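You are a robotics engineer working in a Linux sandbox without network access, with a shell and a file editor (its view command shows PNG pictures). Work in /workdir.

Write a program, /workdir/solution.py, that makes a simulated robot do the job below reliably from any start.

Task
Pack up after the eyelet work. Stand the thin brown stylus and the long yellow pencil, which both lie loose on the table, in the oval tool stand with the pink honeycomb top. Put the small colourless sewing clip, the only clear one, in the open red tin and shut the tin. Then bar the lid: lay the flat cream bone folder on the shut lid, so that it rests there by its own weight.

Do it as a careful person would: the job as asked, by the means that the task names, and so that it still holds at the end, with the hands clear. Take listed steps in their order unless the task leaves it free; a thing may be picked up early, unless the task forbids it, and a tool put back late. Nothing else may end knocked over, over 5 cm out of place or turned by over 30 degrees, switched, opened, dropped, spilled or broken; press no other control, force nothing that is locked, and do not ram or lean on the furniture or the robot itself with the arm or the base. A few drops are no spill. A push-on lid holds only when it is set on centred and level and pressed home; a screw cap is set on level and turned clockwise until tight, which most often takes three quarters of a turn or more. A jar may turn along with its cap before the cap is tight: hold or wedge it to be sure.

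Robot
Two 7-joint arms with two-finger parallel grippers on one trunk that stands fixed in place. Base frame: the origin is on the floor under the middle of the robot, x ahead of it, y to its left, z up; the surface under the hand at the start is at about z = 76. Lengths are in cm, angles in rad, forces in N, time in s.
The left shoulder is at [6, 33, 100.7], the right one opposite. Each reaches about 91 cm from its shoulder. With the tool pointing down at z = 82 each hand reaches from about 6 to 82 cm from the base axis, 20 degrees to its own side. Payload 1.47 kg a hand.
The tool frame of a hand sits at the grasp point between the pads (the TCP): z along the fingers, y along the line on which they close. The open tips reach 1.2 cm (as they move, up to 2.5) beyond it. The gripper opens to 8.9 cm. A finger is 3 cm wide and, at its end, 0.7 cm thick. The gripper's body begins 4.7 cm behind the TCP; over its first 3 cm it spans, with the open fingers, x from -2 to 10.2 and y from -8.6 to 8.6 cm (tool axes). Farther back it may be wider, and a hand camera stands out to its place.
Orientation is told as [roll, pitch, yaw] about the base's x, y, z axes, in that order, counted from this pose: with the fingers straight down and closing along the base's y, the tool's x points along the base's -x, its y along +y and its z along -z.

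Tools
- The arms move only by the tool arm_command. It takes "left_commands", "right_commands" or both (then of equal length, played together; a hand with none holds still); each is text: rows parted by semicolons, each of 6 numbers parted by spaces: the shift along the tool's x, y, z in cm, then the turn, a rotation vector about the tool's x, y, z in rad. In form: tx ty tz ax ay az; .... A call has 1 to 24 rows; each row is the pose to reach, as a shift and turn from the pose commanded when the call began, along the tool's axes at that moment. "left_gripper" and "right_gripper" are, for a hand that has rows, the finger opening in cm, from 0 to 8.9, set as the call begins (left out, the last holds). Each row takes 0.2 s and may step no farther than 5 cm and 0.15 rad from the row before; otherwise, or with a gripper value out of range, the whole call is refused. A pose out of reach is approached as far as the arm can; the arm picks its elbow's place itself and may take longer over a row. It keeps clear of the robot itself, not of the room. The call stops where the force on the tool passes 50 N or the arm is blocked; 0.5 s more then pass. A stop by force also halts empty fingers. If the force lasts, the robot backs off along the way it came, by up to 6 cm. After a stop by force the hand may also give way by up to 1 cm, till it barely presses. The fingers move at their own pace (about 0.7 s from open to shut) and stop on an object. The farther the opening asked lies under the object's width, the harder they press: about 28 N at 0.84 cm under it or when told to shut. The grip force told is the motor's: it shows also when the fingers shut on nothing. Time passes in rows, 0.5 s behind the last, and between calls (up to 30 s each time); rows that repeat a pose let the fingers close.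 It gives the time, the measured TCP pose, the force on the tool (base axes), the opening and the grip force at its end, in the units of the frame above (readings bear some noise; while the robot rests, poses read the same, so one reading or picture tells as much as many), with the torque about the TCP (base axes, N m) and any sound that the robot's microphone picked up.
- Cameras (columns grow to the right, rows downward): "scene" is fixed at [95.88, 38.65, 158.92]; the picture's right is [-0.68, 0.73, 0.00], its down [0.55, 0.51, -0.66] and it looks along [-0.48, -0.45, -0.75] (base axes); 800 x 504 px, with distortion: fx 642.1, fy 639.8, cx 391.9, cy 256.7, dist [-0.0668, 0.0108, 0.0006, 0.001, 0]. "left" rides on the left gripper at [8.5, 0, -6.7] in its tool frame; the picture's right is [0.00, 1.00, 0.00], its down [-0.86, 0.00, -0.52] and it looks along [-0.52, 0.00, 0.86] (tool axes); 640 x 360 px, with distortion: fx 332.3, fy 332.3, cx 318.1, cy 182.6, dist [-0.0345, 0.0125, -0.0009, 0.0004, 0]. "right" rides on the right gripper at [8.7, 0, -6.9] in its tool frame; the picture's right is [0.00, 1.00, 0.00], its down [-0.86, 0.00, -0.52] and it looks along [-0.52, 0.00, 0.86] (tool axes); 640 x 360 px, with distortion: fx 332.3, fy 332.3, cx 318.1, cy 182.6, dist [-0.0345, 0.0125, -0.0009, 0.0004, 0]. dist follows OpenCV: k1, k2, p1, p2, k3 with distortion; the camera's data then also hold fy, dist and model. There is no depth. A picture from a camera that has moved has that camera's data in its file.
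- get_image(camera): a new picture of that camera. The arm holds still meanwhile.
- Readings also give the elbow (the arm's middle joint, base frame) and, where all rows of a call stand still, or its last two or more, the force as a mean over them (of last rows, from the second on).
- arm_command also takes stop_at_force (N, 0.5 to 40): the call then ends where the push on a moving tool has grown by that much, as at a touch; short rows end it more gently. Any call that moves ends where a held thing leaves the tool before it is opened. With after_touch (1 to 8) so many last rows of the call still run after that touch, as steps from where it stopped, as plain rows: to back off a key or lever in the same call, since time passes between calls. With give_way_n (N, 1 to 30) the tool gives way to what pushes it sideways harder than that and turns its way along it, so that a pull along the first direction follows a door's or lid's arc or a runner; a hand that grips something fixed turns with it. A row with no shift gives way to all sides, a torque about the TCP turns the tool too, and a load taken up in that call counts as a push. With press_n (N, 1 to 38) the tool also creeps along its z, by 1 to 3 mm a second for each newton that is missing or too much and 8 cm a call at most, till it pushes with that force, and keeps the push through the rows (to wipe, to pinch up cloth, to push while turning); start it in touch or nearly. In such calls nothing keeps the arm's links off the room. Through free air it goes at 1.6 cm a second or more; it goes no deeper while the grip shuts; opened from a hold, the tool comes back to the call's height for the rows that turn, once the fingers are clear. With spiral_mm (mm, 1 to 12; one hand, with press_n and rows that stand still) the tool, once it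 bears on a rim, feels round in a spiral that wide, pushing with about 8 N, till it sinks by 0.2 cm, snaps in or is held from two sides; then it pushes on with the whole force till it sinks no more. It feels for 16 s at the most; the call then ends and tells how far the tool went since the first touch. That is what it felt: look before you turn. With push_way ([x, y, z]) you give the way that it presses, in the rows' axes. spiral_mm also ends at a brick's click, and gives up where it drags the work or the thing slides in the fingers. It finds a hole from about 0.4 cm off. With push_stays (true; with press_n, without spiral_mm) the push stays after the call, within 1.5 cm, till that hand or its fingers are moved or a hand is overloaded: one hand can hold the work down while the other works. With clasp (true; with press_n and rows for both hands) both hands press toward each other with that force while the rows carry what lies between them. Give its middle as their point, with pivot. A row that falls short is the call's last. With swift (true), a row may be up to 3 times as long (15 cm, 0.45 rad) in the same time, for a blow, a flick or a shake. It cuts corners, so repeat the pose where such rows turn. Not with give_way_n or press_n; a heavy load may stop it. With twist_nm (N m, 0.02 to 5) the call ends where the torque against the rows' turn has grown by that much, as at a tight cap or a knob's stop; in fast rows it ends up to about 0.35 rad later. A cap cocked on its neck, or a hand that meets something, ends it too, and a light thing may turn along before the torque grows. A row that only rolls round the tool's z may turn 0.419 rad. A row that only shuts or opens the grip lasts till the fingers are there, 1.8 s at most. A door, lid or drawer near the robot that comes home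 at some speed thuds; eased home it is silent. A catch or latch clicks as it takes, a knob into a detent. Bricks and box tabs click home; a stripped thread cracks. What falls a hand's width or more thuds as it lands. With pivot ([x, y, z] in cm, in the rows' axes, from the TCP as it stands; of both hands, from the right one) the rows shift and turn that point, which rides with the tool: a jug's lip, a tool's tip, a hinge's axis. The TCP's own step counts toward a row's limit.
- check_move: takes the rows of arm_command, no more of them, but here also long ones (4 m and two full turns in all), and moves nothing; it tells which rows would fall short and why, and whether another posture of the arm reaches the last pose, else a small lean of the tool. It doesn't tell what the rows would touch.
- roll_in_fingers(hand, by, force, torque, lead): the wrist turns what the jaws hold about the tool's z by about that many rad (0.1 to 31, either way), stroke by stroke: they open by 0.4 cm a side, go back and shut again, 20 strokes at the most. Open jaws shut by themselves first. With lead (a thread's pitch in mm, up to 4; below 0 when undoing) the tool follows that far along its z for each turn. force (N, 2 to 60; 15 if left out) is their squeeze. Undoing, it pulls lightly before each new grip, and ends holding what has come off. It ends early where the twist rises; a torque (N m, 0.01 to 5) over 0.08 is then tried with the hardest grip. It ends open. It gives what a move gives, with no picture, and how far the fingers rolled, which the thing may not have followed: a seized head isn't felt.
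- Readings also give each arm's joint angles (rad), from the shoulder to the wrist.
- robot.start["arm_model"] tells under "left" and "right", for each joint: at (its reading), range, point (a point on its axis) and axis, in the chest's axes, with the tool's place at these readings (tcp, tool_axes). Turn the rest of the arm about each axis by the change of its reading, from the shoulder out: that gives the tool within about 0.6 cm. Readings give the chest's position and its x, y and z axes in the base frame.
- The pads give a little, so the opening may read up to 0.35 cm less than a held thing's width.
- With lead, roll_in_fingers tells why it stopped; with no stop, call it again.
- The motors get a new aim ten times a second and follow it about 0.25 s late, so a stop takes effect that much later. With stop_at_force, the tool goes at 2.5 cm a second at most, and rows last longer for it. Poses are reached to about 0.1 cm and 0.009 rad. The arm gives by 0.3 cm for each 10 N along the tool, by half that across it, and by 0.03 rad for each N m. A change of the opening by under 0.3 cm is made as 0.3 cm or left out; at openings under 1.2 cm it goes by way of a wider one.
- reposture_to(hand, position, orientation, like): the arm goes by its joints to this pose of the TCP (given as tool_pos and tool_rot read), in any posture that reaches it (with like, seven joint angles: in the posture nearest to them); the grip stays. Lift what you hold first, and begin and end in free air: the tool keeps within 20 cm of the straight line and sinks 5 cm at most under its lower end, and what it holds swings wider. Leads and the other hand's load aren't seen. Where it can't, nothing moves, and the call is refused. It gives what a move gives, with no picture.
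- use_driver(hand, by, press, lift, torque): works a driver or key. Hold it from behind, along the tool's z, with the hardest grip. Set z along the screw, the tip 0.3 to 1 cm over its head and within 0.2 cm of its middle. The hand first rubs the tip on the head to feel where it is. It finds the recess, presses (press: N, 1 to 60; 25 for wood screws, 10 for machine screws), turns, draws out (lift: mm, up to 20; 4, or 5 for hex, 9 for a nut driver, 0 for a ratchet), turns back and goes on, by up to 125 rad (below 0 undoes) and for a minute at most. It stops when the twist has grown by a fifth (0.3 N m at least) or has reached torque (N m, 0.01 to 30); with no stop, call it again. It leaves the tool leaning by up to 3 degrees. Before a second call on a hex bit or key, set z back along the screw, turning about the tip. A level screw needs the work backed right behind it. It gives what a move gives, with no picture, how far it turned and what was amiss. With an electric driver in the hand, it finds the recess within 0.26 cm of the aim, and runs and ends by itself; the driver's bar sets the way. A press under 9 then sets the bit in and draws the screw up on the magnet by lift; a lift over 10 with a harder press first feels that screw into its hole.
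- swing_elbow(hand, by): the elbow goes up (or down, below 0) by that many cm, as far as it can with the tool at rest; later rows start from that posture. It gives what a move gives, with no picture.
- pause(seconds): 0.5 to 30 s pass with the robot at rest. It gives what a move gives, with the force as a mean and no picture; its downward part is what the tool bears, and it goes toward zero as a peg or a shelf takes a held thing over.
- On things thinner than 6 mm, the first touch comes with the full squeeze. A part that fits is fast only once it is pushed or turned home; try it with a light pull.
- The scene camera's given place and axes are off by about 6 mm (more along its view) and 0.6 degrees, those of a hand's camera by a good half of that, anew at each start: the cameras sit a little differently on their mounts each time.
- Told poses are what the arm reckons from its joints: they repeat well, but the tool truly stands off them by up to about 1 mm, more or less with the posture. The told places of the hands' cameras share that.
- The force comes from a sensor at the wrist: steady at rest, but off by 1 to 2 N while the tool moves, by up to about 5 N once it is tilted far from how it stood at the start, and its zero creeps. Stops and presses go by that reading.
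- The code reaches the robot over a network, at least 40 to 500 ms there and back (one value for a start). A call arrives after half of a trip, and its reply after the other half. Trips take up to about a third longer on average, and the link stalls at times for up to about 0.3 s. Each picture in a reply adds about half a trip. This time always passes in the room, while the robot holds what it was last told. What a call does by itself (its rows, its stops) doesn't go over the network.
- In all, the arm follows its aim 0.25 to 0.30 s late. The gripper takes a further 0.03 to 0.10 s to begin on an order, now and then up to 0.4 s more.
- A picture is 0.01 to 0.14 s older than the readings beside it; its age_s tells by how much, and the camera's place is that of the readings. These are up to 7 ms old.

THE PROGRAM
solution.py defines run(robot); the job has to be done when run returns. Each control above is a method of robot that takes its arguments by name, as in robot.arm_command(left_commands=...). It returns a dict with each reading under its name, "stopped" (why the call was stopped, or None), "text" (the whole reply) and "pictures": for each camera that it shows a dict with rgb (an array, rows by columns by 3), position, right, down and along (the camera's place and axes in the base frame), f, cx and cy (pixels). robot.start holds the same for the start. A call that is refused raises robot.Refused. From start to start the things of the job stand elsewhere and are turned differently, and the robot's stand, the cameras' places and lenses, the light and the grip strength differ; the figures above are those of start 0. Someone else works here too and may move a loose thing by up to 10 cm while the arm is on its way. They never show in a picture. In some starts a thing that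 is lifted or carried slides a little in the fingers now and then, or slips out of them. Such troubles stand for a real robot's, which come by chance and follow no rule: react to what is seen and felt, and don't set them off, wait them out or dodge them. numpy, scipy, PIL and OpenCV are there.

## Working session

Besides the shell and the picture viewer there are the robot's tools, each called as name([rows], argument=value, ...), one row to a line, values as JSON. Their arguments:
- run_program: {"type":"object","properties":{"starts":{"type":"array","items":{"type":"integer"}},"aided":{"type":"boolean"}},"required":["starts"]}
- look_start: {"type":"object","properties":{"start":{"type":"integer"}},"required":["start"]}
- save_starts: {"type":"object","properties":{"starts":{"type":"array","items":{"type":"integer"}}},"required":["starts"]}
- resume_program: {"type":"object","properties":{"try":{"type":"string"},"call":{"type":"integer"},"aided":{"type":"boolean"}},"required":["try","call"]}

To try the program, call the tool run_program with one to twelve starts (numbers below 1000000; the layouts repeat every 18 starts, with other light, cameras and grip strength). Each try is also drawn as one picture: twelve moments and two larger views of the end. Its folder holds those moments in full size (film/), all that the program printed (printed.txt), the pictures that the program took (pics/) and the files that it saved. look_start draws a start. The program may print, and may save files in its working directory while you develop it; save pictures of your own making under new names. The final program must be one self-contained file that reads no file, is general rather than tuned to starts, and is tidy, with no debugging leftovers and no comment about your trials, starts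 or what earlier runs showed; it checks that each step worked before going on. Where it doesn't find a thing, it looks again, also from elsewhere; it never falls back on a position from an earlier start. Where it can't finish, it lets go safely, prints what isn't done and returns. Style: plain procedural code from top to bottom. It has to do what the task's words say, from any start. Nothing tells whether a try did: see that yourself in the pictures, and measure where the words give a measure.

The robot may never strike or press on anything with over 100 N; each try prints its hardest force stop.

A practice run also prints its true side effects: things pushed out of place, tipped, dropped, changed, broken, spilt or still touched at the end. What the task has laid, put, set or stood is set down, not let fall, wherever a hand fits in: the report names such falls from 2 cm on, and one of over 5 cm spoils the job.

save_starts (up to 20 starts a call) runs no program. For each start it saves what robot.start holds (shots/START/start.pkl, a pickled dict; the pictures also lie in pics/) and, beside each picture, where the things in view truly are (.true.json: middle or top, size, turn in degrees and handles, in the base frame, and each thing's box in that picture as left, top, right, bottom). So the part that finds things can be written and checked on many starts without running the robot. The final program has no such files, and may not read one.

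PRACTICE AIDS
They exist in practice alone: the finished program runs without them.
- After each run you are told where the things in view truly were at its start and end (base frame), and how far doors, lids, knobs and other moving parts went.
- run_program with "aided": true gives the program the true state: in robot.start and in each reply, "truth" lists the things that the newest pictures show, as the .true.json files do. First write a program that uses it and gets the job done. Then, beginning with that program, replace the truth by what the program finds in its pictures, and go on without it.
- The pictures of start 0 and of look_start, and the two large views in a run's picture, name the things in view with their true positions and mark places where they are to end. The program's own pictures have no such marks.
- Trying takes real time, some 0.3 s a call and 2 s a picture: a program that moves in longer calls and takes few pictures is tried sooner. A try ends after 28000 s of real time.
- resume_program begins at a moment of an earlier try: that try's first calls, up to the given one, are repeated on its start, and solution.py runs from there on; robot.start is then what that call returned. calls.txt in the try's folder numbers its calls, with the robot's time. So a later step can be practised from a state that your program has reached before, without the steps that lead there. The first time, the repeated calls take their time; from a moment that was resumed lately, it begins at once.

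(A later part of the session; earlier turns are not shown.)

run_program(starts=[120,121,122,123,124,125,126,127,128,131,136,137], aided=true)

```text
start 120: the program ran to its end; ended at 413 s after 195 calls; force stops 0; side effects: none; picture: runs/031_start120/film.png
truly, at the start (base frame, cm): pencil middle [47.5, -31.7, 76.4], turned -90.0 degrees; tool stand middle [65.0, -18.0, 77.7], turned -90.0 degrees; embossing stylus middle [46.0, -10.9, 76.3], turned -90.0 degrees; sewing clip middle [61.0, 12.0, 76.3], turned -90.0 degrees; eyelet tin middle [60.0, 0.0, 76.5], turned -90.0 degrees; tin lid middle [60.0, 5.4, 80.4], turned to 115.0 degrees (shut 0.0, open 115.0); bone folder middle [83.6, -26.1, 76.5], turned -174.0 degrees; eyelet middle [58.8, 0.0, 76.3], turned -53.0 degrees; eyelet middle [60.0, 2.2, 76.3], turned -53.0 degrees; clip jaw middle [61.0, 11.8, 76.6], turned to -0.0 degrees (shut 0.0, open 32.0); eyelet middle [60.9, 1.1, 76.3], turned -53.0 degrees; eyelet middle [60.7, -1.1, 76.3], turned -53.0 degrees; eyelet middle [60.3, -2.2, 76.3], turned -53.0 degrees
truly, at the end (base frame, cm): pencil middle [65.1, -20.6, 83.8], turned 154.0 degrees; tool stand middle [65.0, -18.0, 77.7], turned -90.0 degrees; embossing stylus middle [65.2, -15.4, 82.9], turned 178.0 degrees; eyelet tin middle [59.8, -0.4, 76.5], turned -90.0 degrees; tin lid middle [59.8, -0.4, 77.2], turned to 1.0 degrees (shut 0.0, open 115.0); bone folder middle [60.1, -0.3, 77.6], turned 134.0 degrees
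truly, parts that move: tin lid turns from 0 (shut) to 115 (open) degrees: 115 at the start, -0 to 115 on the way, 1 at the end; clip jaw turns from 0 (shut) to 32 (open) degrees: -0 at the start, -0 to 2 on the way, -0 at the end; tag end turns from 0 (shut) to 80 (open) degrees: 0 at the start, 0 to 0 on the way, -0 at the end; clip jaw turns from 0 (shut) to 32 (open) degrees: -0 at the start, -0 to -0 on the way, -0 at the end; clip jaw turns from 0 (shut) to 32 (open) degrees: 2 at the start, 2 to 2 on the way, 2 at the end; clip jaw turns from 0 (shut) to 32 (open) degrees: -0 at the start, -0 to -0 on the way, -0 at the end; clip jaw turns from 0 (shut) to 32 (open) degrees: -0 at the start, -0 to -0 on the way, -0 at the end; clip jaw turns from 0 (shut) to 32 (open) degrees: -0 at the start, -0 to -0 on the way, -0 at the end
Trouble: the folder slipped out of the fingers

start 121: the program ran to its end; ended at 482 s after 211 calls; force stops 0; side effects: tag manila tipped; strip tipped; scrap manila tipped; chad tipped; chad on the floor; strip was pushed out of place; picture: runs/031_start121/film.png
truly, at the start (base frame, cm): pencil middle [47.5, -31.8, 76.4], turned -90.0 degrees; tool stand middle [65.0, -18.0, 77.7], turned -90.0 degrees; embossing stylus middle [46.0, -10.9, 76.3], turned -90.0 degrees; sewing clip middle [61.0, 12.0, 76.3], turned -90.0 degrees; eyelet tin middle [60.0, 0.0, 76.5], turned -90.0 degrees; tin lid middle [60.0, 5.4, 80.4], turned to 115.0 degrees (shut 0.0, open 115.0); bone folder middle [83.6, -26.1, 76.5], turned -174.0 degrees; clip jaw middle [61.0, 11.8, 76.6], turned to -0.0 degrees (shut 0.0, open 32.0); eyelet middle [60.0, 2.2, 76.3], turned -53.0 degrees; eyelet middle [58.8, 0.0, 76.3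], turned -53.0 degrees; eyelet middle [60.9, 1.1, 76.3], turned -53.0 degrees; eyelet middle [60.7, -1.1, 76.3], turned -53.0 degrees; eyelet middle [60.3, -2.2, 76.3], turned -53.0 degrees; plain gift tag middle [73.3, 26.5, 76.0], turned 121.0 degrees; tag end middle [75.6, 27.9, 76.0], turned to 0.0 degrees (shut 0.0, open 80.0)
truly, at the end (base frame, cm): pencil middle [65.2, -20.2, 83.7], turned 157.0 degrees; tool stand middle [65.0, -18.0, 77.7], turned -90.0 degrees; embossing stylus middle [65.2, -15.2, 82.9], turned 147.0 degrees; eyelet tin middle [60.2, -0.5, 76.5], turned -90.0 degrees; tin lid middle [60.2, -0.5, 77.2], turned to 1.1 degrees (shut 0.0, open 115.0); bone folder middle [60.1, -0.4, 77.6], turned -135.0 degrees
truly, parts that move: tin lid turns from 0 (shut) to 115 (open) degrees: 115 at the start, 0.3 to 115 on the way, 1.1 at the end; clip jaw turns from 0 (shut) to 32 (open) degrees: -0 at the start, -0 to 2 on the way, -0 at the end; tag end turns from 0 (shut) to 80 (open) degrees: 0 at the start, 0 to 0 on the way, -0 at the end; clip jaw turns from 0 (shut) to 32 (open) degrees: -0 at the start, -0 to -0 on the way, -0 at the end; clip jaw turns from 0 (shut) to 32 (open) degrees: 2 at the start, 2 to 2 on the way, 2 at the end; booklet cover turns from 0 (shut) to 178 (open) degrees: -0 at the start, -0 to -0 on the way, -0 at the end; pliers handle turns from 0 (shut) to 8 (open) degrees: -0 at the start, -0 to -0 on the way, -0 at the end; tag end turns from 0 (shut) to 80 (open) degrees: 0 at the start, 0 to 0 on the way, 0 at the end
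Trouble: the folder slipped out of the fingers
Trouble: the folder slipped out of the fingers

start 122: the program ran to its end; ended at 341 s after 143 calls; force stops 6, the hardest at 59 N; side effects: none; picture: runs/031_start122/film.png
truly, at the start (base frame, cm): pencil middle [32.5, -31.7, 76.4], turned -90.0 degrees; tool stand middle [50.0, -18.0, 77.7], turned -90.0 degrees; embossing stylus middle [31.0, -10.9, 76.3], turned -90.0 degrees; sewing clip middle [46.0, 12.0, 76.3], turned -90.0 degrees; eyelet tin middle [45.0, 0.0, 76.5], turned -90.0 degrees; tin lid middle [45.0, 5.4, 80.4], turned to 115.0 degrees (shut 0.0, open 115.0); bone folder middle [68.6, -26.1, 76.5], turned -174.0 degrees; clip jaw middle [46.0, 11.8, 76.6], turned to -0.0 degrees (shut 0.0, open 32.0); pear card middle [67.5, -31.8, 77.6], turned 23.0 degrees; offcut card middle [67.9, -37.1, 76.0], turned 19.0 degrees; eyelet middle [45.0, 2.2, 76.3], turned -53.0 degrees; eyelet middle [45.9, 1.1, 76.3], turned -53.0 degrees; eyelet middle [43.8, 0.0, 76.3], turned -53.0 degrees; eyelet middle [45.7, -1.1, 76.3], turned -53.0 degrees; ruler middle [71.6, -42.1, 76.2], turned -33.0 degrees; eyelet middle [45.3, -2.2, 76.3], turned -53.0 degrees
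truly, at the end (base frame, cm): pencil middle [32.5, -31.7, 76.4], turned -90.0 degrees; tool stand middle [50.0, -18.0, 77.7], turned -90.0 degrees; embossing stylus middle [49.2, -15.3, 82.9], turned -169.0 degrees; sewing clip middle [46.0, 12.0, 76.3], turned -90.0 degrees; eyelet tin middle [45.0, 0.0, 76.5], turned -90.0 degrees; tin lid middle [45.0, 5.4, 80.4], turned to 115.0 degrees (shut 0.0, open 115.0); bone folder middle [68.6, -26.1, 76.5], turned -174.0 degrees; plain gift tag middle [58.2, 26.5, 76.0], turned 121.0 degrees; plain gift tag middle [61.0, 36.2, 76.0], turned 38.0 degrees; tag end middle [60.6, 27.9, 76.0], turned to 0.0 degrees (shut 0.0, open 80.0); tag end middle [62.6, 34.1, 76.0], turned to 0.0 degrees (shut 0.0, open 80.0); clip jaw middle [46.0, 11.8, 76.6], turned to -0.0 degrees (shut 0.0, open 32.0); album page middle [62.5, 46.5, 76.0], turned -73.0 degrees; pear card middle [67.5, -31.8, 77.6], turned 23.0 degrees; offcut card middle [67.9, -37.1, 76.0], turned 19.0 degrees; rubber stamp middle [60.0, -66.0, 79.2], turned -80.0 degrees
truly, parts that move: tin lid turns from 0 (shut) to 115 (open) degrees: 115 at the start, 115 to 115 on the way, 115 at the end; clip jaw turns from 0 (shut) to 32 (open) degrees: -0 at the start, -0 to 2 on the way, -0 at the end; tag end turns from 0 (shut) to 80 (open) degrees: 0 at the start, 0 to 0 on the way, 0 at the end; tag end turns from 0 (shut) to 80 (open) degrees: 0 at the start, 0 to 0 on the way, 0 at the end; tag end turns from 0 (shut) to 80 (open) degrees: 0 at the start, 0 to 0 on the way, 0 at the end; clip jaw turns from 0 (shut) to 32 (open) degrees: 2 at the start, 2 to 2 on the way, 2 at the end; booklet cover turns from 0 (shut) to 178 (open) degrees: -0 at the start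, -0 to -0 on the way, -0 at the end; clip jaw turns from 0 (shut) to 32 (open) degrees: 2.1 at the start, 2.1 to 2.1 on the way, 2.1 at the end
Trouble: the left arm fell short
Trouble: stopped in row 5 (right hand): the force on the tool passed i
Trouble: the left arm fell short
Trouble: stopped in row 5 (right hand): the force on the tool passed i
Trouble: the left arm fell short
Trouble: stopped in row 5 (left hand): the force on the tool passed it
Trouble: the left arm fell short
Trouble: stopped in row 5 (right hand): the force on the tool passed i
Trouble: the left arm fell short
Trouble: stopped in row 5 (right hand): the force on the tool passed i
Trouble: the left arm fell short
Trouble: stopped in row 5 (right hand): the force on the tool passed i
Not done: stand the pencil in the stand
Not done: put the clip in the tin
Not done: shut the tin
Not done: lay the folder on the lid

start 123: the program ran to its end; ended at 434 s after 174 calls; force stops 0; side effects: none; picture: runs/031_start123/film.png
truly, at the start (base frame, cm): pencil middle [42.5, -31.8, 76.4], turned -90.0 degrees; tool stand middle [60.0, -18.0, 77.7], turned -90.0 degrees; embossing stylus middle [41.0, -10.9, 76.3], turned -90.0 degrees; sewing clip middle [56.0, 12.0, 76.3], turned -90.0 degrees; eyelet tin middle [55.0, 0.0, 76.5], turned -90.0 degrees; tin lid middle [55.0, 5.4, 80.4], turned to 115.0 degrees (shut 0.0, open 115.0); bone folder middle [78.6, -26.1, 76.5], turned -174.0 degrees; clip jaw middle [56.0, 11.8, 76.6], turned to -0.0 degrees (shut 0.0, open 32.0); eyelet middle [55.0, 2.2, 76.3], turned -53.0 degrees; eyelet middle [53.8, 0.0, 76.3], turned -53.0 degrees; eyelet middle [55.9, 1.1, 76.3], turned -53.0 degrees; eyelet middle [55.7,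 -1.1, 76.3], turned -53.0 degrees; eyelet middle [55.3, -2.2, 76.3], turned -53.0 degrees; plain gift tag middle [68.3, 26.5, 76.0], turned 121.0 degrees; tag end middle [70.6, 27.9, 76.0], turned to 0.0 degrees (shut 0.0, open 80.0)
truly, at the end (base frame, cm): pencil middle [60.2, -20.7, 83.8], turned 156.0 degrees; tool stand middle [60.0, -18.0, 77.7], turned -90.0 degrees; embossing stylus middle [61.0, -14.4, 82.1], turned -176.0 degrees; sewing clip middle [57.0, -1.9, 76.7], turned -89.0 degrees; eyelet tin middle [54.9, -0.4, 76.5], turned -89.0 degrees; tin lid middle [54.9, -0.4, 77.2], turned to 1.2 degrees (shut 0.0, open 115.0); bone folder middle [55.0, -0.4, 77.6], turned -179.0 degrees; plain gift tag middle [68.3, 26.5, 76.0], turned 121.0 degrees; plain gift tag middle [71.0, 36.2, 76.0], turned 38.0 degrees; tag end middle [70.6, 27.9, 76.0], turned to 0.0 degrees (shut 0.0, open 80.0); tag end middle [72.6, 34.1, 76.0], turned to 0.0 degrees (shut 0.0, open 80.0)
truly, parts that move: tin lid turns from 0 (shut) to 115 (open) degrees: 115 at the start, -0 to 115 on the way, 1.2 at the end; clip jaw turns from 0 (shut) to 32 (open) degrees: -0 at the start, -0 to 2 on the way, -0 at the end; tag end turns from 0 (shut) to 80 (open) degrees: 0 at the start, 0 to 0 on the way, 0 at the end; tag end turns from 0 (shut) to 80 (open) degrees: 0 at the start, 0 to 0 on the way, 0 at the end; tag end turns from 0 (shut) to 80 (open) degrees: 0 at the start, 0 to 0 on the way, 0 at the end; clip jaw turns from 0 (shut) to 32 (open) degrees: -0 at the start, -0 to -0 on the way, -0 at the end; clip jaw turns from 0 (shut) to 32 (open) degrees: 2 at the start, 2 to 2 on the way, 2 at the end; booklet cover turns from 0 (shut) to 178 (open) degrees: -0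 at the start, -0 to -0 on the way, -0 at the end

start 124: the program ran to its end; ended at 441 s after 213 calls; force stops 0; side effects: none; picture: runs/031_start124/film.png
truly, at the start (base frame, cm): pencil middle [37.5, -21.7, 76.4], turned -90.0 degrees; tool stand middle [55.0, -8.0, 77.7], turned -90.0 degrees; embossing stylus middle [36.0, -0.9, 76.3], turned -90.0 degrees; sewing clip middle [51.0, 22.0, 76.3], turned -90.0 degrees; eyelet tin middle [50.0, 10.0, 76.5], turned -90.0 degrees; tin lid middle [50.0, 15.4, 80.4], turned to 115.0 degrees (shut 0.0, open 115.0); bone folder middle [73.6, -16.1, 76.5], turned -174.0 degrees; clip jaw middle [51.0, 21.8, 76.6], turned to -0.0 degrees (shut 0.0, open 32.0); eyelet middle [50.0, 12.2, 76.3], turned -53.0 degrees; eyelet middle [50.9, 11.1, 76.3], turned -53.0 degrees; eyelet middle [48.8, 10.0, 76.3], turned -53.0 degrees; plain gift tag middle [63.2, 36.5, 76.0], turned 121.0 degrees; eyelet middle [50.7, 8.9, 76.3], turned -53.0 degrees; eyelet middle [50.3, 7.8, 76.3], turned -53.0 degrees; tag end middle [65.6, 37.9, 76.0], turned to 0.0 degrees (shut 0.0, open 80.0); plain gift tag middle [66.0, 46.2, 76.0], turned 38.0 degrees
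truly, at the end (base frame, cm): pencil middle [55.1, -10.6, 83.9], turned 166.0 degrees; tool stand middle [55.0, -8.0, 77.7], turned -90.0 degrees; embossing stylus middle [54.3, -5.4, 82.9], turned -167.0 degrees; eyelet tin middle [50.2, 9.7, 76.5], turned -90.0 degrees; tin lid middle [50.2, 9.7, 77.2], turned to 1.1 degrees (shut 0.0, open 115.0); bone folder middle [50.0, 9.6, 77.6], turned -135.0 degrees; plain gift tag middle [63.2, 36.5, 76.0], turned 121.0 degrees; tag end middle [65.6, 37.9, 76.0], turned to 0.0 degrees (shut 0.0, open 80.0); plain gift tag middle [66.0, 46.2, 76.0], turned 38.0 degrees; tag end middle [67.6, 44.1, 76.0], turned to 0.0 degrees (shut 0.0, open 80.0); album page middle [67.5, 56.5, 76.0], turned -73.0 degrees
truly, parts that move: tin lid turns from 0 (shut) to 115 (open) degrees: 115 at the start, 0.1 to 115 on the way, 1.1 at the end; clip jaw turns from 0 (shut) to 32 (open) degrees: -0 at the start, -0 to 2 on the way, -0 at the end; tag end turns from 0 (shut) to 80 (open) degrees: 0 at the start, 0 to 0 on the way, -0 at the end; clip jaw turns from 0 (shut) to 32 (open) degrees: -0 at the start, -0 to -0 on the way, -0 at the end; clip jaw turns from 0 (shut) to 32 (open) degrees: 2 at the start, 2 to 2 on the way, 2 at the end; tag end turns from 0 (shut) to 80 (open) degrees: 0 at the start, 0 to 0 on the way, 0 at the end; tag end turns from 0 (shut) to 80 (open) degrees: 0 at the start, 0 to 0 on the way, 0 at the end; booklet cover turns from 0 (shut) to 178 (open) degrees: -0 at the start, -0 to -0 on the way, -0 at the end
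Trouble: the folder slipped out of the fingers
Trouble: the folder slipped out of the fingers

start 125: the program ran to its end; ended at 410 s after 182 calls; force stops 0; side effects: strip tipped; scrap manila was pushed out of place; chad was pushed out of place; strip was pushed out of place; strip was pushed out of place; tag manila was pushed out of place; picture: runs/031_start125/film.png
truly, at the start (base frame, cm): pencil middle [32.5, -31.8, 76.4], turned -90.0 degrees; tool stand middle [50.0, -18.0, 77.7], turned -90.0 degrees; embossing stylus middle [31.0, -10.9, 76.3], turned -90.0 degrees; sewing clip middle [46.0, 12.0, 76.3], turned -90.0 degrees; eyelet tin middle [45.0, 0.0, 76.5], turned -90.0 degrees; tin lid middle [45.0, 5.4, 80.4], turned to 115.0 degrees (shut 0.0, open 115.0); bone folder middle [68.6, -26.1, 76.5], turned -174.0 degrees; clip jaw middle [46.0, 11.8, 76.6], turned to -0.0 degrees (shut 0.0, open 32.0); eyelet middle [45.0, 2.2, 76.3], turned -53.0 degrees; eyelet middle [45.9, 1.1, 76.3], turned -53.0 degrees; eyelet middle [43.8, 0.0, 76.3], turned -53.0 degrees; eyelet middle [45.7, -1.1, 76.3], turned -53.0 degrees; eyelet middle [45.3, -2.2, 76.3], turned -53.0 degrees; plain gift tag middle [58.3, 26.5, 76.0], turned 121.0 degrees; tag end middle [60.6, 27.9, 76.0], turned to 0.0 degrees (shut 0.0, open 80.0); clip jaw middle [66.9, -4.8, 76.8], turned to 2.0 degrees (shut 0.0, open 32.0)
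truly, at the end (base frame, cm): pencil middle [49.9, -20.9, 83.9], turned 139.0 degrees; tool stand middle [50.0, -18.0, 77.7], turned -90.0 degrees; embossing stylus middle [49.2, -15.4, 82.9], turned 178.0 degrees; sewing clip middle [43.8, -2.1, 76.7], turned -59.0 degrees; eyelet tin middle [45.3, -0.5, 76.5], turned -89.0 degrees; tin lid middle [45.3, -0.5, 77.2], turned to 1.0 degrees (shut 0.0, open 115.0); bone folder middle [45.4, -0.4, 77.6], turned -134.0 degrees; plain gift tag middle [58.3, 26.5, 76.0], turned 121.0 degrees; plain gift tag middle [61.0, 36.2, 76.0], turned 38.0 degrees; tag end middle [60.6, 27.9, 76.0], turned to 0.0 degrees (shut 0.0, open 80.0); tag end middle [62.6, 34.1, 76.0], turned to 0.0 degrees (shut 0.0, open 80.0); album page middle [62.5, 46.5, 76.0], turned -73.0 degrees; pear card middle [67.4, -31.6, 77.5], turned 21.0 degrees; offcut card middle [67.9, -37.1, 76.0], turned 19.0 degrees; clip jaw middle [43.8, -2.2, 77.0], turned to -0.0 degrees (shut 0.0, open 32.0); rubber stamp middle [60.0, -66.0, 79.2], turned -80.0 degrees
truly, parts that move: tin lid turns from 0 (shut) to 115 (open) degrees: 115 at the start, 0.1 to 115 on the way, 1 at the end; clip jaw turns from 0 (shut) to 32 (open) degrees: -0 at the start, -0 to -0 on the way, -0 at the end; tag end turns from 0 (shut) to 80 (open) degrees: 0 at the start, 0 to 0 on the way, 0 at the end; clip jaw turns from 0 (shut) to 32 (open) degrees: 2 at the start, 2 to 2 on the way, 2 at the end; clip jaw turns from 0 (shut) to 32 (open) degrees: -0 at the start, -0 to 2 on the way, -0 at the end; tag end turns from 0 (shut) to 80 (open) degrees: 0 at the start, 0 to 0 on the way, 0 at the end; tag end turns from 0 (shut) to 80 (open) degrees: 0 at the start, 0 to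 0 on the way, 0 at the end; booklet cover turns from 0 (shut) to 178 (open) degrees: -0 at the start, -0 to -0 on the way, -0 at the end

start 126: the program ran to its end; ended at 365 s after 171 calls; force stops 0; side effects: none; picture: runs/031_start126/film.png
truly, at the start (base frame, cm): pencil middle [42.5, -21.8, 76.4], turned -90.0 degrees; tool stand middle [60.0, -8.0, 77.7], turned -90.0 degrees; embossing stylus middle [41.0, -0.9, 76.3], turned -90.0 degrees; sewing clip middle [56.0, 22.0, 76.3], turned -90.0 degrees; eyelet tin middle [55.0, 10.0, 76.5], turned -90.0 degrees; tin lid middle [55.0, 15.4, 80.4], turned to 115.0 degrees (shut 0.0, open 115.0); bone folder middle [78.6, -16.1, 76.5], turned -174.0 degrees; clip jaw middle [56.0, 21.8, 76.6], turned to -0.0 degrees (shut 0.0, open 32.0); eyelet middle [55.0, 12.2, 76.3], turned -53.0 degrees; eyelet middle [53.8, 10.0, 76.3], turned -53.0 degrees; eyelet middle [55.9, 11.1, 76.3], turned -53.0 degrees; eyelet middle [55.7, 8.9, 76.3], turned -53.0 degrees; eyelet middle [55.3, 7.8, 76.3], turned -53.0 degrees; plain gift tag middle [68.3, 36.5, 76.0], turned 121.0 degrees; tag end middle [70.6, 37.9, 76.0], turned to 0.0 degrees (shut 0.0, open 80.0)
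truly, at the end (base frame, cm): pencil middle [59.8, -10.9, 83.9], turned 163.0 degrees; tool stand middle [60.0, -8.0, 77.7], turned -90.0 degrees; embossing stylus middle [59.3, -5.4, 82.9], turned -172.0 degrees; eyelet tin middle [55.0, 9.8, 76.5], turned -89.0 degrees; tin lid middle [55.0, 9.9, 77.2], turned to 1.1 degrees (shut 0.0, open 115.0); bone folder middle [55.2, 10.0, 77.6], turned -179.0 degrees; plain gift tag middle [68.3, 36.5, 76.0], turned 121.0 degrees; tag end middle [70.6, 37.9, 76.0], turned to 0.0 degrees (shut 0.0, open 80.0); plain gift tag middle [71.0, 46.2, 76.0], turned 38.0 degrees; tag end middle [72.6, 44.1, 76.0], turned to 0.0 degrees (shut 0.0, open 80.0)
truly, parts that move: tin lid turns from 0 (shut) to 115 (open) degrees: 115 at the start, 0.1 to 115 on the way, 1.1 at the end; clip jaw turns from 0 (shut) to 32 (open) degrees: -0 at the start, -0 to 2 on the way, -0 at the end; tag end turns from 0 (shut) to 80 (open) degrees: 0 at the start, 0 to 0 on the way, -0 at the end; clip jaw turns from 0 (shut) to 32 (open) degrees: -0 at the start, -0 to -0 on the way, -0 at the end; clip jaw turns from 0 (shut) to 32 (open) degrees: 2 at the start, 2 to 2 on the way, 2 at the end; booklet cover turns from 0 (shut) to 178 (open) degrees: -0 at the start, -0 to -0 on the way, -0 at the end; clip jaw turns from 0 (shut) to 32 (open) degrees: -0 at the start, -0 to -0 on the way, -0 at the end; clip jaw turns from 0 (shut) to 32 (open) degrees: -0 at the start, -0 to -0 on the way, -0 at the end

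start 127: the program ran to its end; ended at 385 s after 187 calls; force stops 0; side effects: none; picture: runs/031_start127/film.png
truly, at the start (base frame, cm): pencil middle [32.5, -16.8, 76.4], turned -90.0 degrees; tool stand middle [50.0, -3.0, 77.7], turned -90.0 degrees; embossing stylus middle [31.0, 4.1, 76.3], turned -90.0 degrees; sewing clip middle [46.0, 27.0, 76.3], turned -90.0 degrees; eyelet tin middle [45.0, 15.0, 76.5], turned -90.0 degrees; tin lid middle [45.0, 20.4, 80.4], turned to 115.0 degrees (shut 0.0, open 115.0); bone folder middle [68.6, -11.1, 76.5], turned -174.0 degrees; clip jaw middle [46.0, 26.8, 76.6], turned to -0.0 degrees (shut 0.0, open 32.0); eyelet middle [45.0, 17.2, 76.3], turned -53.0 degrees; eyelet middle [43.8, 15.0, 76.3], turned -53.0 degrees; eyelet middle [45.9, 16.1, 76.3], turned -53.0 degrees; eyelet middle [45.7, 13.9, 76.3], turned -53.0 degrees; eyelet middle [45.3, 12.8, 76.3], turned -53.0 degrees; plain gift tag middle [58.3, 41.5, 76.0], turned 121.0 degrees; pear card middle [67.5, -16.8, 77.6], turned 23.0 degrees; tag end middle [60.6, 42.9, 76.0], turned to 0.0 degrees (shut 0.0, open 80.0)
truly, at the end (base frame, cm): pencil middle [50.1, -5.8, 83.9], turned 176.0 degrees; tool stand middle [50.0, -3.0, 77.7], turned -90.0 degrees; embossing stylus middle [48.9, 0.6, 82.3], turned -163.0 degrees; eyelet tin middle [45.2, 14.8, 76.5], turned -89.0 degrees; tin lid middle [45.2, 14.8, 77.2], turned to 1.1 degrees (shut 0.0, open 115.0); bone folder middle [45.2, 14.8, 77.6], turned -134.0 degrees; plain gift tag middle [58.3, 41.5, 76.0], turned 121.0 degrees; tag end middle [60.6, 42.9, 76.0], turned to 0.0 degrees (shut 0.0, open 80.0); rubber stamp middle [60.0, -51.0, 79.2], turned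 -80.0 degrees; title card middle [60.0, -63.0, 76.0], turned -94.0 degrees; eraser middle [71.0, -47.0, 76.6], turned -20.0 degrees
truly, parts that move: tin lid turns from 0 (shut) to 115 (open) degrees: 115 at the start, 0.1 to 115 on the way, 1.1 at the end; clip jaw turns from 0 (shut) to 32 (open) degrees: -0 at the start, -0 to 2 on the way, -0 at the end; tag end turns from 0 (shut) to 80 (open) degrees: 0 at the start, 0 to 0 on the way, 0 at the end; clip jaw turns from 0 (shut) to 32 (open) degrees: -0 at the start, -0 to -0 on the way, -0 at the end; clip jaw turns from 0 (shut) to 32 (open) degrees: 2 at the start, 2 to 2 on the way, 2 at the end; booklet cover turns from 0 (shut) to 178 (open) degrees: -0 at the start, -0 to -0 on the way, -0 at the end; pliers handle turns from 0 (shut) to 8 (open) degrees: -0 at the start, -0 to -0 on the way, -0 at the end; clip jaw turns from 0 (shut) to 32 (open) degrees: -0 at the start, -0 to -0 on the way, -0 at the end

start 128: the program ran to its end; ended at 589 s after 249 calls; force stops 0; side effects: none; picture: runs/031_start128/film.png
truly, at the start (base frame, cm): pencil middle [37.5, -16.8, 76.4], turned -90.0 degrees; tool stand middle [55.0, -3.0, 77.7], turned -90.0 degrees; embossing stylus middle [36.0, 4.1, 76.3], turned -90.0 degrees; sewing clip middle [51.0, 27.0, 76.3], turned -90.0 degrees; eyelet tin middle [50.0, 15.0, 76.5], turned -90.0 degrees; tin lid middle [50.0, 20.4, 80.4], turned to 115.0 degrees (shut 0.0, open 115.0); bone folder middle [73.6, -11.1, 76.5], turned -174.0 degrees; clip jaw middle [51.0, 26.8, 76.6], turned to -0.0 degrees (shut 0.0, open 32.0); eyelet middle [50.0, 17.2, 76.3], turned -53.0 degrees; eyelet middle [50.9, 16.1, 76.3], turned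 -53.0 degrees; eyelet middle [48.8, 15.0, 76.3], turned -53.0 degrees; eyelet middle [50.7, 13.9, 76.3], turned -53.0 degrees; eyelet middle [50.3, 12.8, 76.3], turned -53.0 degrees; plain gift tag middle [63.3, 41.5, 76.0], turned 121.0 degrees; tag end middle [65.6, 42.9, 76.0], turned to 0.0 degrees (shut 0.0, open 80.0); tag end middle [67.6, 49.1, 76.0], turned to 0.0 degrees (shut 0.0, open 80.0)
truly, at the end (base frame, cm): pencil middle [55.0, -5.9, 83.9], turned 172.0 degrees; tool stand middle [55.0, -3.0, 77.7], turned -90.0 degrees; embossing stylus middle [54.3, -0.4, 82.9], turned -166.0 degrees; eyelet tin middle [49.9, 14.9, 76.5], turned -91.0 degrees; tin lid middle [49.9, 14.9, 77.2], turned to 1.1 degrees (shut 0.0, open 115.0); bone folder middle [49.9, 15.0, 77.6], turned -90.0 degrees; rubber stamp middle [65.0, -51.0, 79.2], turned -80.0 degrees
truly, parts that move: tin lid turns from 0 (shut) to 115 (open) degrees: 115 at the start, 0.1 to 115 on the way, 1.1 at the end; clip jaw turns from 0 (shut) to 32 (open) degrees: -0 at the start, -0 to 2 on the way, -0 at the end; tag end turns from 0 (shut) to 80 (open) degrees: 0 at the start, 0 to 0 on the way, 0 at the end; tag end turns from 0 (shut) to 80 (open) degrees: 0 at the start, 0 to 0 on the way, 0 at the end; clip jaw turns from 0 (shut) to 32 (open) degrees: -0 at the start, -0 to -0 on the way, -0 at the end; clip jaw turns from 0 (shut) to 32 (open) degrees: 2 at the start, 2 to 2 on the way, 2 at the end; tag end turns from 0 (shut) to 80 (open) degrees: 0 at the start, 0 to 0 on the way, -0 at the end; booklet cover turns from 0 (shut) to 178 (open) degrees: -0 at the start, -0 to -0 on the way, -0 at the end
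Trouble: the clip slipped out of the fingers
Trouble: the folder slipped out of the fingers
Trouble: the folder slipped out of the fingers
Trouble: the folder slipped out of the fingers

start 131: the program ran to its end; ended at 505 s after 241 calls; force stops 0; side effects: none; picture: runs/031_start131/film.png
truly, at the start (base frame, cm): pencil middle [42.5, -11.8, 76.4], turned -90.0 degrees; tool stand middle [60.0, 2.0, 77.7], turned -90.0 degrees; embossing stylus middle [41.0, 9.1, 76.3], turned -90.0 degrees; sewing clip middle [56.0, 32.0, 76.3], turned -90.0 degrees; eyelet tin middle [55.0, 20.0, 76.5], turned -90.0 degrees; tin lid middle [55.0, 25.4, 80.4], turned to 115.0 degrees (shut 0.0, open 115.0); bone folder middle [78.6, -6.1, 76.5], turned -174.0 degrees; eyelet middle [53.8, 20.0, 76.3], turned -53.0 degrees; eyelet middle [55.0, 22.2, 76.3], turned -53.0 degrees; eyelet middle [55.9, 21.1, 76.3], turned -53.0 degrees; eyelet middle [55.3, 17.8, 76.3], turned -53.0 degrees; eyelet middle [55.7, 18.9, 76.3], turned -53.0 degrees; clip jaw middle [56.0, 31.8, 76.6], turned to -0.0 degrees (shut 0.0, open 32.0); pear card middle [77.5, -11.8, 77.6], turned 23.0 degrees; glue bottle middle [80.1, 11.4, 78.2], turned 146.0 degrees; offcut card middle [77.9, -17.1, 76.0], turned 19.0 degrees
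truly, at the end (base frame, cm): pencil middle [60.2, -0.8, 83.9], turned 176.0 degrees; tool stand middle [60.0, 2.0, 77.7], turned -90.0 degrees; embossing stylus middle [59.2, 4.9, 82.8], turned -170.0 degrees; eyelet tin middle [55.1, 19.8, 76.5], turned -89.0 degrees; tin lid middle [55.1, 19.8, 77.2], turned to 0.9 degrees (shut 0.0, open 115.0); bone folder middle [55.1, 20.0, 77.6], turned -135.0 degrees; rubber stamp middle [70.0, -46.0, 79.2], turned -80.0 degrees
truly, parts that move: tin lid turns from 0 (shut) to 115 (open) degrees: 115 at the start, 0.4 to 115 on the way, 0.9 at the end; clip jaw turns from 0 (shut) to 32 (open) degrees: -0 at the start, -0 to 2 on the way, -0 at the end; clip jaw turns from 0 (shut) to 32 (open) degrees: -0 at the start, -0 to -0 on the way, -0 at the end; clip jaw turns from 0 (shut) to 32 (open) degrees: 2 at the start, 2 to 2 on the way, 2 at the end; booklet cover turns from 0 (shut) to 178 (open) degrees: -0 at the start, -0 to -0 on the way, -0 at the end; tag end turns from 0 (shut) to 80 (open) degrees: 0 at the start, 0 to 0 on the way, -0 at the end; pliers handle turns from 0 (shut) to 8 (open) degrees: -0 at the start, -0 to -0 on the way, -0 at the end; clip jaw turns from 0 (shut) to 32 (open) degrees: -0 at the start, -0 to -0 on the way, -0 at the end
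Trouble: the right arm fell short
Trouble: the right arm fell short
Trouble: the right arm fell short

start 136: the program ran to its end; ended at 446 s after 170 calls; force stops 0; side effects: none; picture: runs/031_start136/film.png
truly, at the start (base frame, cm): pencil middle [47.5, -16.8, 76.4], turned -90.0 degrees; tool stand middle [65.0, -3.0, 77.7], turned -90.0 degrees; embossing stylus middle [46.0, 4.1, 76.3], turned -90.0 degrees; sewing clip middle [61.0, 27.0, 76.3], turned -90.0 degrees; eyelet tin middle [60.0, 15.0, 76.5], turned -90.0 degrees; tin lid middle [60.0, 20.4, 80.4], turned to 115.0 degrees (shut 0.0, open 115.0); bone folder middle [83.6, -11.1, 76.5], turned -174.0 degrees; clip jaw middle [61.0, 26.8, 76.6], turned to -0.0 degrees (shut 0.0, open 32.0); eyelet middle [58.8, 15.0, 76.3], turned -53.0 degrees; eyelet middle [60.0, 17.2, 76.3], turned -53.0 degrees; eyelet middle [60.3, 12.8, 76.3], turned -53.0 degrees; eyelet middle [60.9, 16.1, 76.3], turned -53.0 degrees; eyelet middle [60.7, 13.9, 76.3], turned -53.0 degrees
truly, at the end (base frame, cm): pencil middle [65.1, -5.9, 83.9], turned 165.0 degrees; tool stand middle [65.0, -3.0, 77.7], turned -90.0 degrees; embossing stylus middle [64.3, -0.4, 82.9], turned -173.0 degrees; eyelet tin middle [60.1, 15.0, 76.5], turned -90.0 degrees; tin lid middle [60.1, 15.0, 77.2], turned to 1.0 degrees (shut 0.0, open 115.0); bone folder middle [60.0, 14.8, 77.6], turned -135.0 degrees
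truly, parts that move: tin lid turns from 0 (shut) to 115 (open) degrees: 115 at the start, 0.2 to 115 on the way, 1 at the end; clip jaw turns from 0 (shut) to 32 (open) degrees: -0 at the start, -0 to 2 on the way, -0 at the end; clip jaw turns from 0 (shut) to 32 (open) degrees: -0 at the start, -0 to -0 on the way, -0 at the end; clip jaw turns from 0 (shut) to 32 (open) degrees: 2 at the start, 2 to 2 on the way, 2 at the end; pliers handle turns from 0 (shut) to 8 (open) degrees: -0 at the start, -0 to -0 on the way, -0 at the end; tag end turns from 0 (shut) to 80 (open) degrees: -0 at the start, -0 to -0 on the way, -0 at the end; clip jaw turns from 0 (shut) to 32 (open) degrees: -0 at the start, -0 to -0 on the way, -0 at the end; clip jaw turns from 0 (shut) to 32 (open) degrees: -0 at the start, -0 to -0 on the way, -0 at the end

start 137: the program ran to its end; ended at 338 s after 168 calls; force stops 0; side effects: none; picture: runs/031_start137/film.png
truly, at the start (base frame, cm): pencil middle [37.5, -21.8, 76.4], turned -90.0 degrees; tool stand middle [55.0, -8.0, 77.7], turned -90.0 degrees; embossing stylus middle [36.0, -0.9, 76.3], turned -90.0 degrees; sewing clip middle [51.0, 22.0, 76.3], turned -90.0 degrees; eyelet tin middle [50.0, 10.0, 76.5], turned -90.0 degrees; tin lid middle [50.0, 15.4, 80.4], turned to 115.0 degrees (shut 0.0, open 115.0); bone folder middle [73.6, -16.1, 76.5], turned -174.0 degrees; clip jaw middle [51.0, 21.8, 76.6], turned to -0.0 degrees (shut 0.0, open 32.0); eyelet middle [50.0, 12.2, 76.3], turned -53.0 degrees; eyelet middle [48.8, 10.0, 76.3], turned -53.0 degrees; eyelet middle [50.9, 11.1, 76.3], turned -53.0 degrees; eyelet middle [50.7, 8.9, 76.3], turned -53.0 degrees; eyelet middle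 [50.3, 7.8, 76.3], turned -53.0 degrees; pear card middle [72.5, -21.8, 77.6], turned 23.0 degrees; offcut card middle [72.9, -27.1, 76.0], turned 19.0 degrees; plain gift tag middle [63.3, 36.5, 76.0], turned 121.0 degrees
truly, at the end (base frame, cm): pencil middle [55.3, -10.8, 83.8], turned 166.0 degrees; tool stand middle [55.0, -8.0, 77.7], turned -90.0 degrees; embossing stylus middle [54.3, -5.3, 82.9], turned 167.0 degrees; eyelet tin middle [50.1, 9.8, 76.5], turned -88.0 degrees; tin lid middle [50.1, 9.8, 77.2], turned to 1.0 degrees (shut 0.0, open 115.0); bone folder middle [50.0, 9.9, 77.6], turned -133.0 degrees; plain gift tag middle [63.3, 36.5, 76.0], turned 121.0 degrees; tag end middle [65.6, 37.9, 76.0], turned to 0.0 degrees (shut 0.0, open 80.0); plain gift tag middle [66.0, 46.2, 76.0], turned 38.0 degrees; tag end middle [67.6, 44.1, 76.0], turned to 0.0 degrees (shut 0.0, open 80.0); rubber stamp middle [65.0, -56.0, 79.2], turned -80.0 degrees; album page middle [67.5, 56.5, 76.0], turned -73.0 degrees
truly, parts that move: tin lid turns from 0 (shut) to 115 (open) degrees: 115 at the start, 0 to 115 on the way, 1 at the end; clip jaw turns from 0 (shut) to 32 (open) degrees: -0 at the start, -0 to 2 on the way, -0 at the end; tag end turns from 0 (shut) to 80 (open) degrees: 0 at the start, 0 to 0 on the way, -0 at the end; clip jaw turns from 0 (shut) to 32 (open) degrees: -0 at the start, -0 to -0 on the way, -0 at the end; clip jaw turns from 0 (shut) to 32 (open) degrees: 2 at the start, 2 to 2 on the way, 2 at the end; tag end turns from 0 (shut) to 80 (open) degrees: 0 at the start, 0 to 0 on the way, 0 at the end; tag end turns from 0 (shut) to 80 (open) degrees: 0 at the start, 0 to 0 on the way, 0 at the end; booklet cover turns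 from 0 (shut) to 178 (open) degrees: -0 at the start, -0 to -0 on the way, -0 at the end
```

```bash
cd /workdir; sed -n '/Done: stand the stylus/,$p' runs/031_start122/log.txt | head -50 | cut -c1-250; grep -B22 "Done: stand the stylus" runs/031_start122/log.txt | cut -c1-200 | tail -12
```

```text
Done: stand the stylus in the stand
   135.9 stand_rod/find/look/travel/move r 22 [ 50.06 -17.87  97.06   0.14   0.3    0.08] w 8.89 F [0.6, -0.6, 0.8]   
   137.2 stand_rod/find/look/travel/move r 2 [ 50.77 -17.66  96.94   0.32   0.29   0.1 ] w 8.89 F [0.3, 0.0, 0.7]   
   138.3 stand_rod/find/look/travel/move r 1 [ 50.92 -17.65  96.1    0.33   0.29   0.1 ] w 8.89 F [0.4, 0.1, 0.6]   
  PIC p11_stand_rod-find-look offset [-0.32  0.18 -0.03] real 240
     match ('stand', array([ 49.97, -17.85,   1.57]), 1.23)
     fit_lattice (array([ 49.96, -17.85,   1.57]), -0.3, 0.94)
     fit_lattice (array([ 49.95, -17.71,   4.71]), -0.12, 0.47)
     recognise ('stand', array([ 49.96, -17.85,   1.57]), ([50.0, -18.0, 77.7], -90.0, 0))
   141.1 stand_rod/find/look/travel/move r 1 [ 50.91 -17.63  96.12   0.33   0.29   0.1 ] w 8.89 F [0.4, 0.1, 0.6]   
   143.5 stand_rod/find/look/travel/move r 8 [ 35.   -31.53  96.26   0.06   0.    -0.  ] w 8.89 F [0.5, -0.3, 0.2]   
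   147.3 stand_rod/find/look/travel/move r 3 [ 34.89 -31.43  88.97   0.05  -0.    -0.01] w 8.89 F [0.6, -0.4, 1.0]   
  PIC p12_stand_rod-find-look offset [-0.32  0.18 -0.03] real 252
     match ('pencil', array([ 31.69, -31.61,  -0.  ]), 0.9)
     recognise ('pencil', array([ 32.57, -31.61,  -0.  ]), ([32.5, -31.7, 76.4], -90.0, 90))
     laying_place [ 39.96 -17.85   1.35]
     plan ('left', (-1.5, 3.141592653589793, 0), array([ 39.96, -17.85,   1.35]))
   150.7 stand_rod/lay_rod/pinch/travel/park/travel/move r 4 [ 35.09 -38.07  99.9   -0.     0.     0.01] w 8.89 F [0.1, -0.2, 0.9]   
   156.0 stand_rod/lay_rod/pinch/travel/move l 22 [ 32.03 -16.7   90.02  -2.47  -0.     0.  ] w 1.95 F [0.1, 0.1, -0.1]   
   157.8 stand_rod/lay_rod/pinch/travel/move l 6 [ 31.29 -27.64  89.57  -2.96  -0.    -0.01] w 1.95 F [-0.3, 0.2, -0.1]  ['left hand out of reach, approached as far as the arm can: row 5 (row 5: the arm would meet the other arm; short by 1.4 cm and 0
Trouble: the left arm fell short
   159.7 rod_stands/travel/move l 3 [ 31.24 -27.66  96.09  -2.96   0.    -0.01] w 1.95 F [-1.1, 0.3, 0.1]   
   161.4 rod_stands/travel/move l 6 [ 33.03 -26.1   95.99  -2.85   0.12   0.01] w 8.89 F [-1.1, 0.1, -0.1] stopped in row  
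Trouble: stopped in row 5 (right hand): the force on the tool passed its limit at 57 N (the readings are from after the stop) (hand on the other arm); the commanded pose is now the measured one
   166.6 stand_rod/find/look/travel/park/travel/move l 22 [33.49 28.24 99.06 -0.41  0.01  0.  ] w 8.89 F [-0.1, -0.1, -0.4]   
   168.2 stand_rod/find/look/travel/park/travel/move l 4 [ 35.03  37.98 100.    -0.    -0.01  -0.  ] w 8.89 F [0.1, -0.1, 0.0]   
   171.5 stand_rod/find/look/travel/move r 8 [ 50.8  -17.69  96.14   0.33   0.29   0.11] w 8.89 F [0.2, 0.1, 0.8]   
   173.3 stand_rod/find/look/travel/move r 1 [ 50.88 -17.47  96.06   0.33   0.29   0.09] w 8.89 F [0.9, 0.0, 0.7]   
  PIC p13_stand_rod-find-look offset [-0.32  0.18 -0.03] real 285
     match ('stand', array([ 49.99, -17.82,   1.57]), 1.15)
     fit_lattice (array([ 49.98, -17.83,   1.57]), -0.31, 0.94)
     fit_lattice (array([ 49.96, -17.69,   4.71]), -0.12, 0.48)
     recognise ('stand', array([ 49.98, -17.83,   1.57]), ([50.0, -18.0, 77.7], -90.0, 0))
   175.9 stand_rod/find/look/travel/move r 1 [ 50.88 -17.49  96.16   0.33   0.29   0.09] w 8.89 F [0.5, -0.1, 1.1]   
   177.9 stand_rod/find/look/travel/move r 6 [ 35.91 -31.38  96.16   0.05   0.     0.01] w 8.89 F [0.3, 0.2, 0.0]   
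   181.7 stand_rod/find/look/travel/move r 3 [ 35.93 -31.38  88.86   0.06  -0.     0.  ] w 8.89 F [0.4, -0.3, 0.9]   
  PIC p14_stand_rod-find-look offset [-0.32  0.18 -0.03] real 298
     match ('pencil', array([ 31.49, -31.59,  -0.  ]), 0.89)
     recognise ('pencil', array([ 32.37, -31.59,  -0.  ]), ([32.5, -31.7, 76.4], -90.0, 90))
     laying_place [ 39.98 -17.83   1.35]
     plan ('left', (-1.5, 3.141592653589793, 0), array([ 39.98, -17.83,   1.35]))
   184.4 stand_rod/lay_rod/pinch/travel/park/travel/move r 1 [ 35.92 -31.42  89.35   0.06  -0.     0.  ] w 8.89 F [0.5, -0.2, 0.6]   
   186.1 stand_rod/lay_rod/pinch/travel/park/travel/move r 4 [ 34.99 -37.98 100.02   0.     0.    -0.  ] w 8.89 F [-0.2, -0.5, 0.7]   
   191.3 stand_rod/lay_rod/pinch/travel/move l 22 [ 31.98 -16.76  90.12  -2.47  -0.     0.  ] w 2.03 F [0.5, -0.3, 0.5]   
   193.1 stand_rod/lay_rod/pinch/travel/move l 6 [ 31.06 -27.88  89.53  -2.98   0.     0.  ] w 2.03 F [0.0, -0.2, -0.2]  ['left hand out of reach, approached as far as the arm can: row 5 (row 5: the arm would meet the other arm; short by 1.2 cm and 0
Trouble: the left arm fell short
   195.2 rod_stands/travel/move l 3 [ 31.01 -27.72  96.09  -2.98   0.    -0.  ] w 2.03 F [-0.4, 0.0, 0.0]   
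   196.9 rod_stands/travel/move l 6 [ 33.09 -26.23  96.04  -2.86   0.13   0.  ] w 8.89 F [-1.2, 0.5, -1.0] stopped in row  
Trouble: stopped in row 5 (right hand): the force on the tool passed its limit at 58 N (the readings are from after the stop) (hand on the other arm); the commanded pose is now the measured one
   202.3 stand_rod/find/look/travel/park/travel/move l 22 [33.14 28.18 98.83 -0.41  0.   -0.01] w 8.89 F [0.0, -0.4, 0.0]   
   115.1 stand_rod/let_go/set_opening r 1 [ 49.16 -17.69  85.65  -1.53   0.01   0.73] w 1.87 F [-0.2, -0.3, 1.0]   
   116.9 stand_rod/move r 5 [ 49.38 -23.7   87.69  -1.53   0.01   0.73] w 1.87 F [0.2, 0.0, 1.4]   
   119.3 rod_stands/travel/move r 4 [ 49.4  -23.74  96.71  -1.53   0.01   0.73] w 1.87 F [0.2, -0.5, 1.1]   
   123.1 rod_stands/travel/move r 14 [ 57.78 -23.16  98.84  -0.47  -0.15   0.15] w 8.89 F [0.4, -0.3, 0.7]   
  PIC p09_rod_stands offset [-0.32  0.3  -0.11] real 218
     fit_lattice (array([ 50.  , -17.9 ,   1.57]), -0.2, 0.88)
   128.9 rod_stands/travel/move r 20 [ 39.74 -20.84  98.11  -2.07   0.45  -0.15] w 8.89 F [0.6, -0.4, 0.5]   
  PIC p10_rod_stands offset [-0.32  0.18 -0.03] real 226
     fit_lattice (array([ 49.98, -18.05,   1.57]), -0.33, 0.89)
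     standing_rod ('stylus', (array([[ 49.58, -15.65,  79.4 ],
       [ 48.84, -14.66,  89.3 ]]), np.float32(0.9952148)), ([49.2, -15.3, 82.9], -169.0, 6))
Done: stand the stylus in the stand
```

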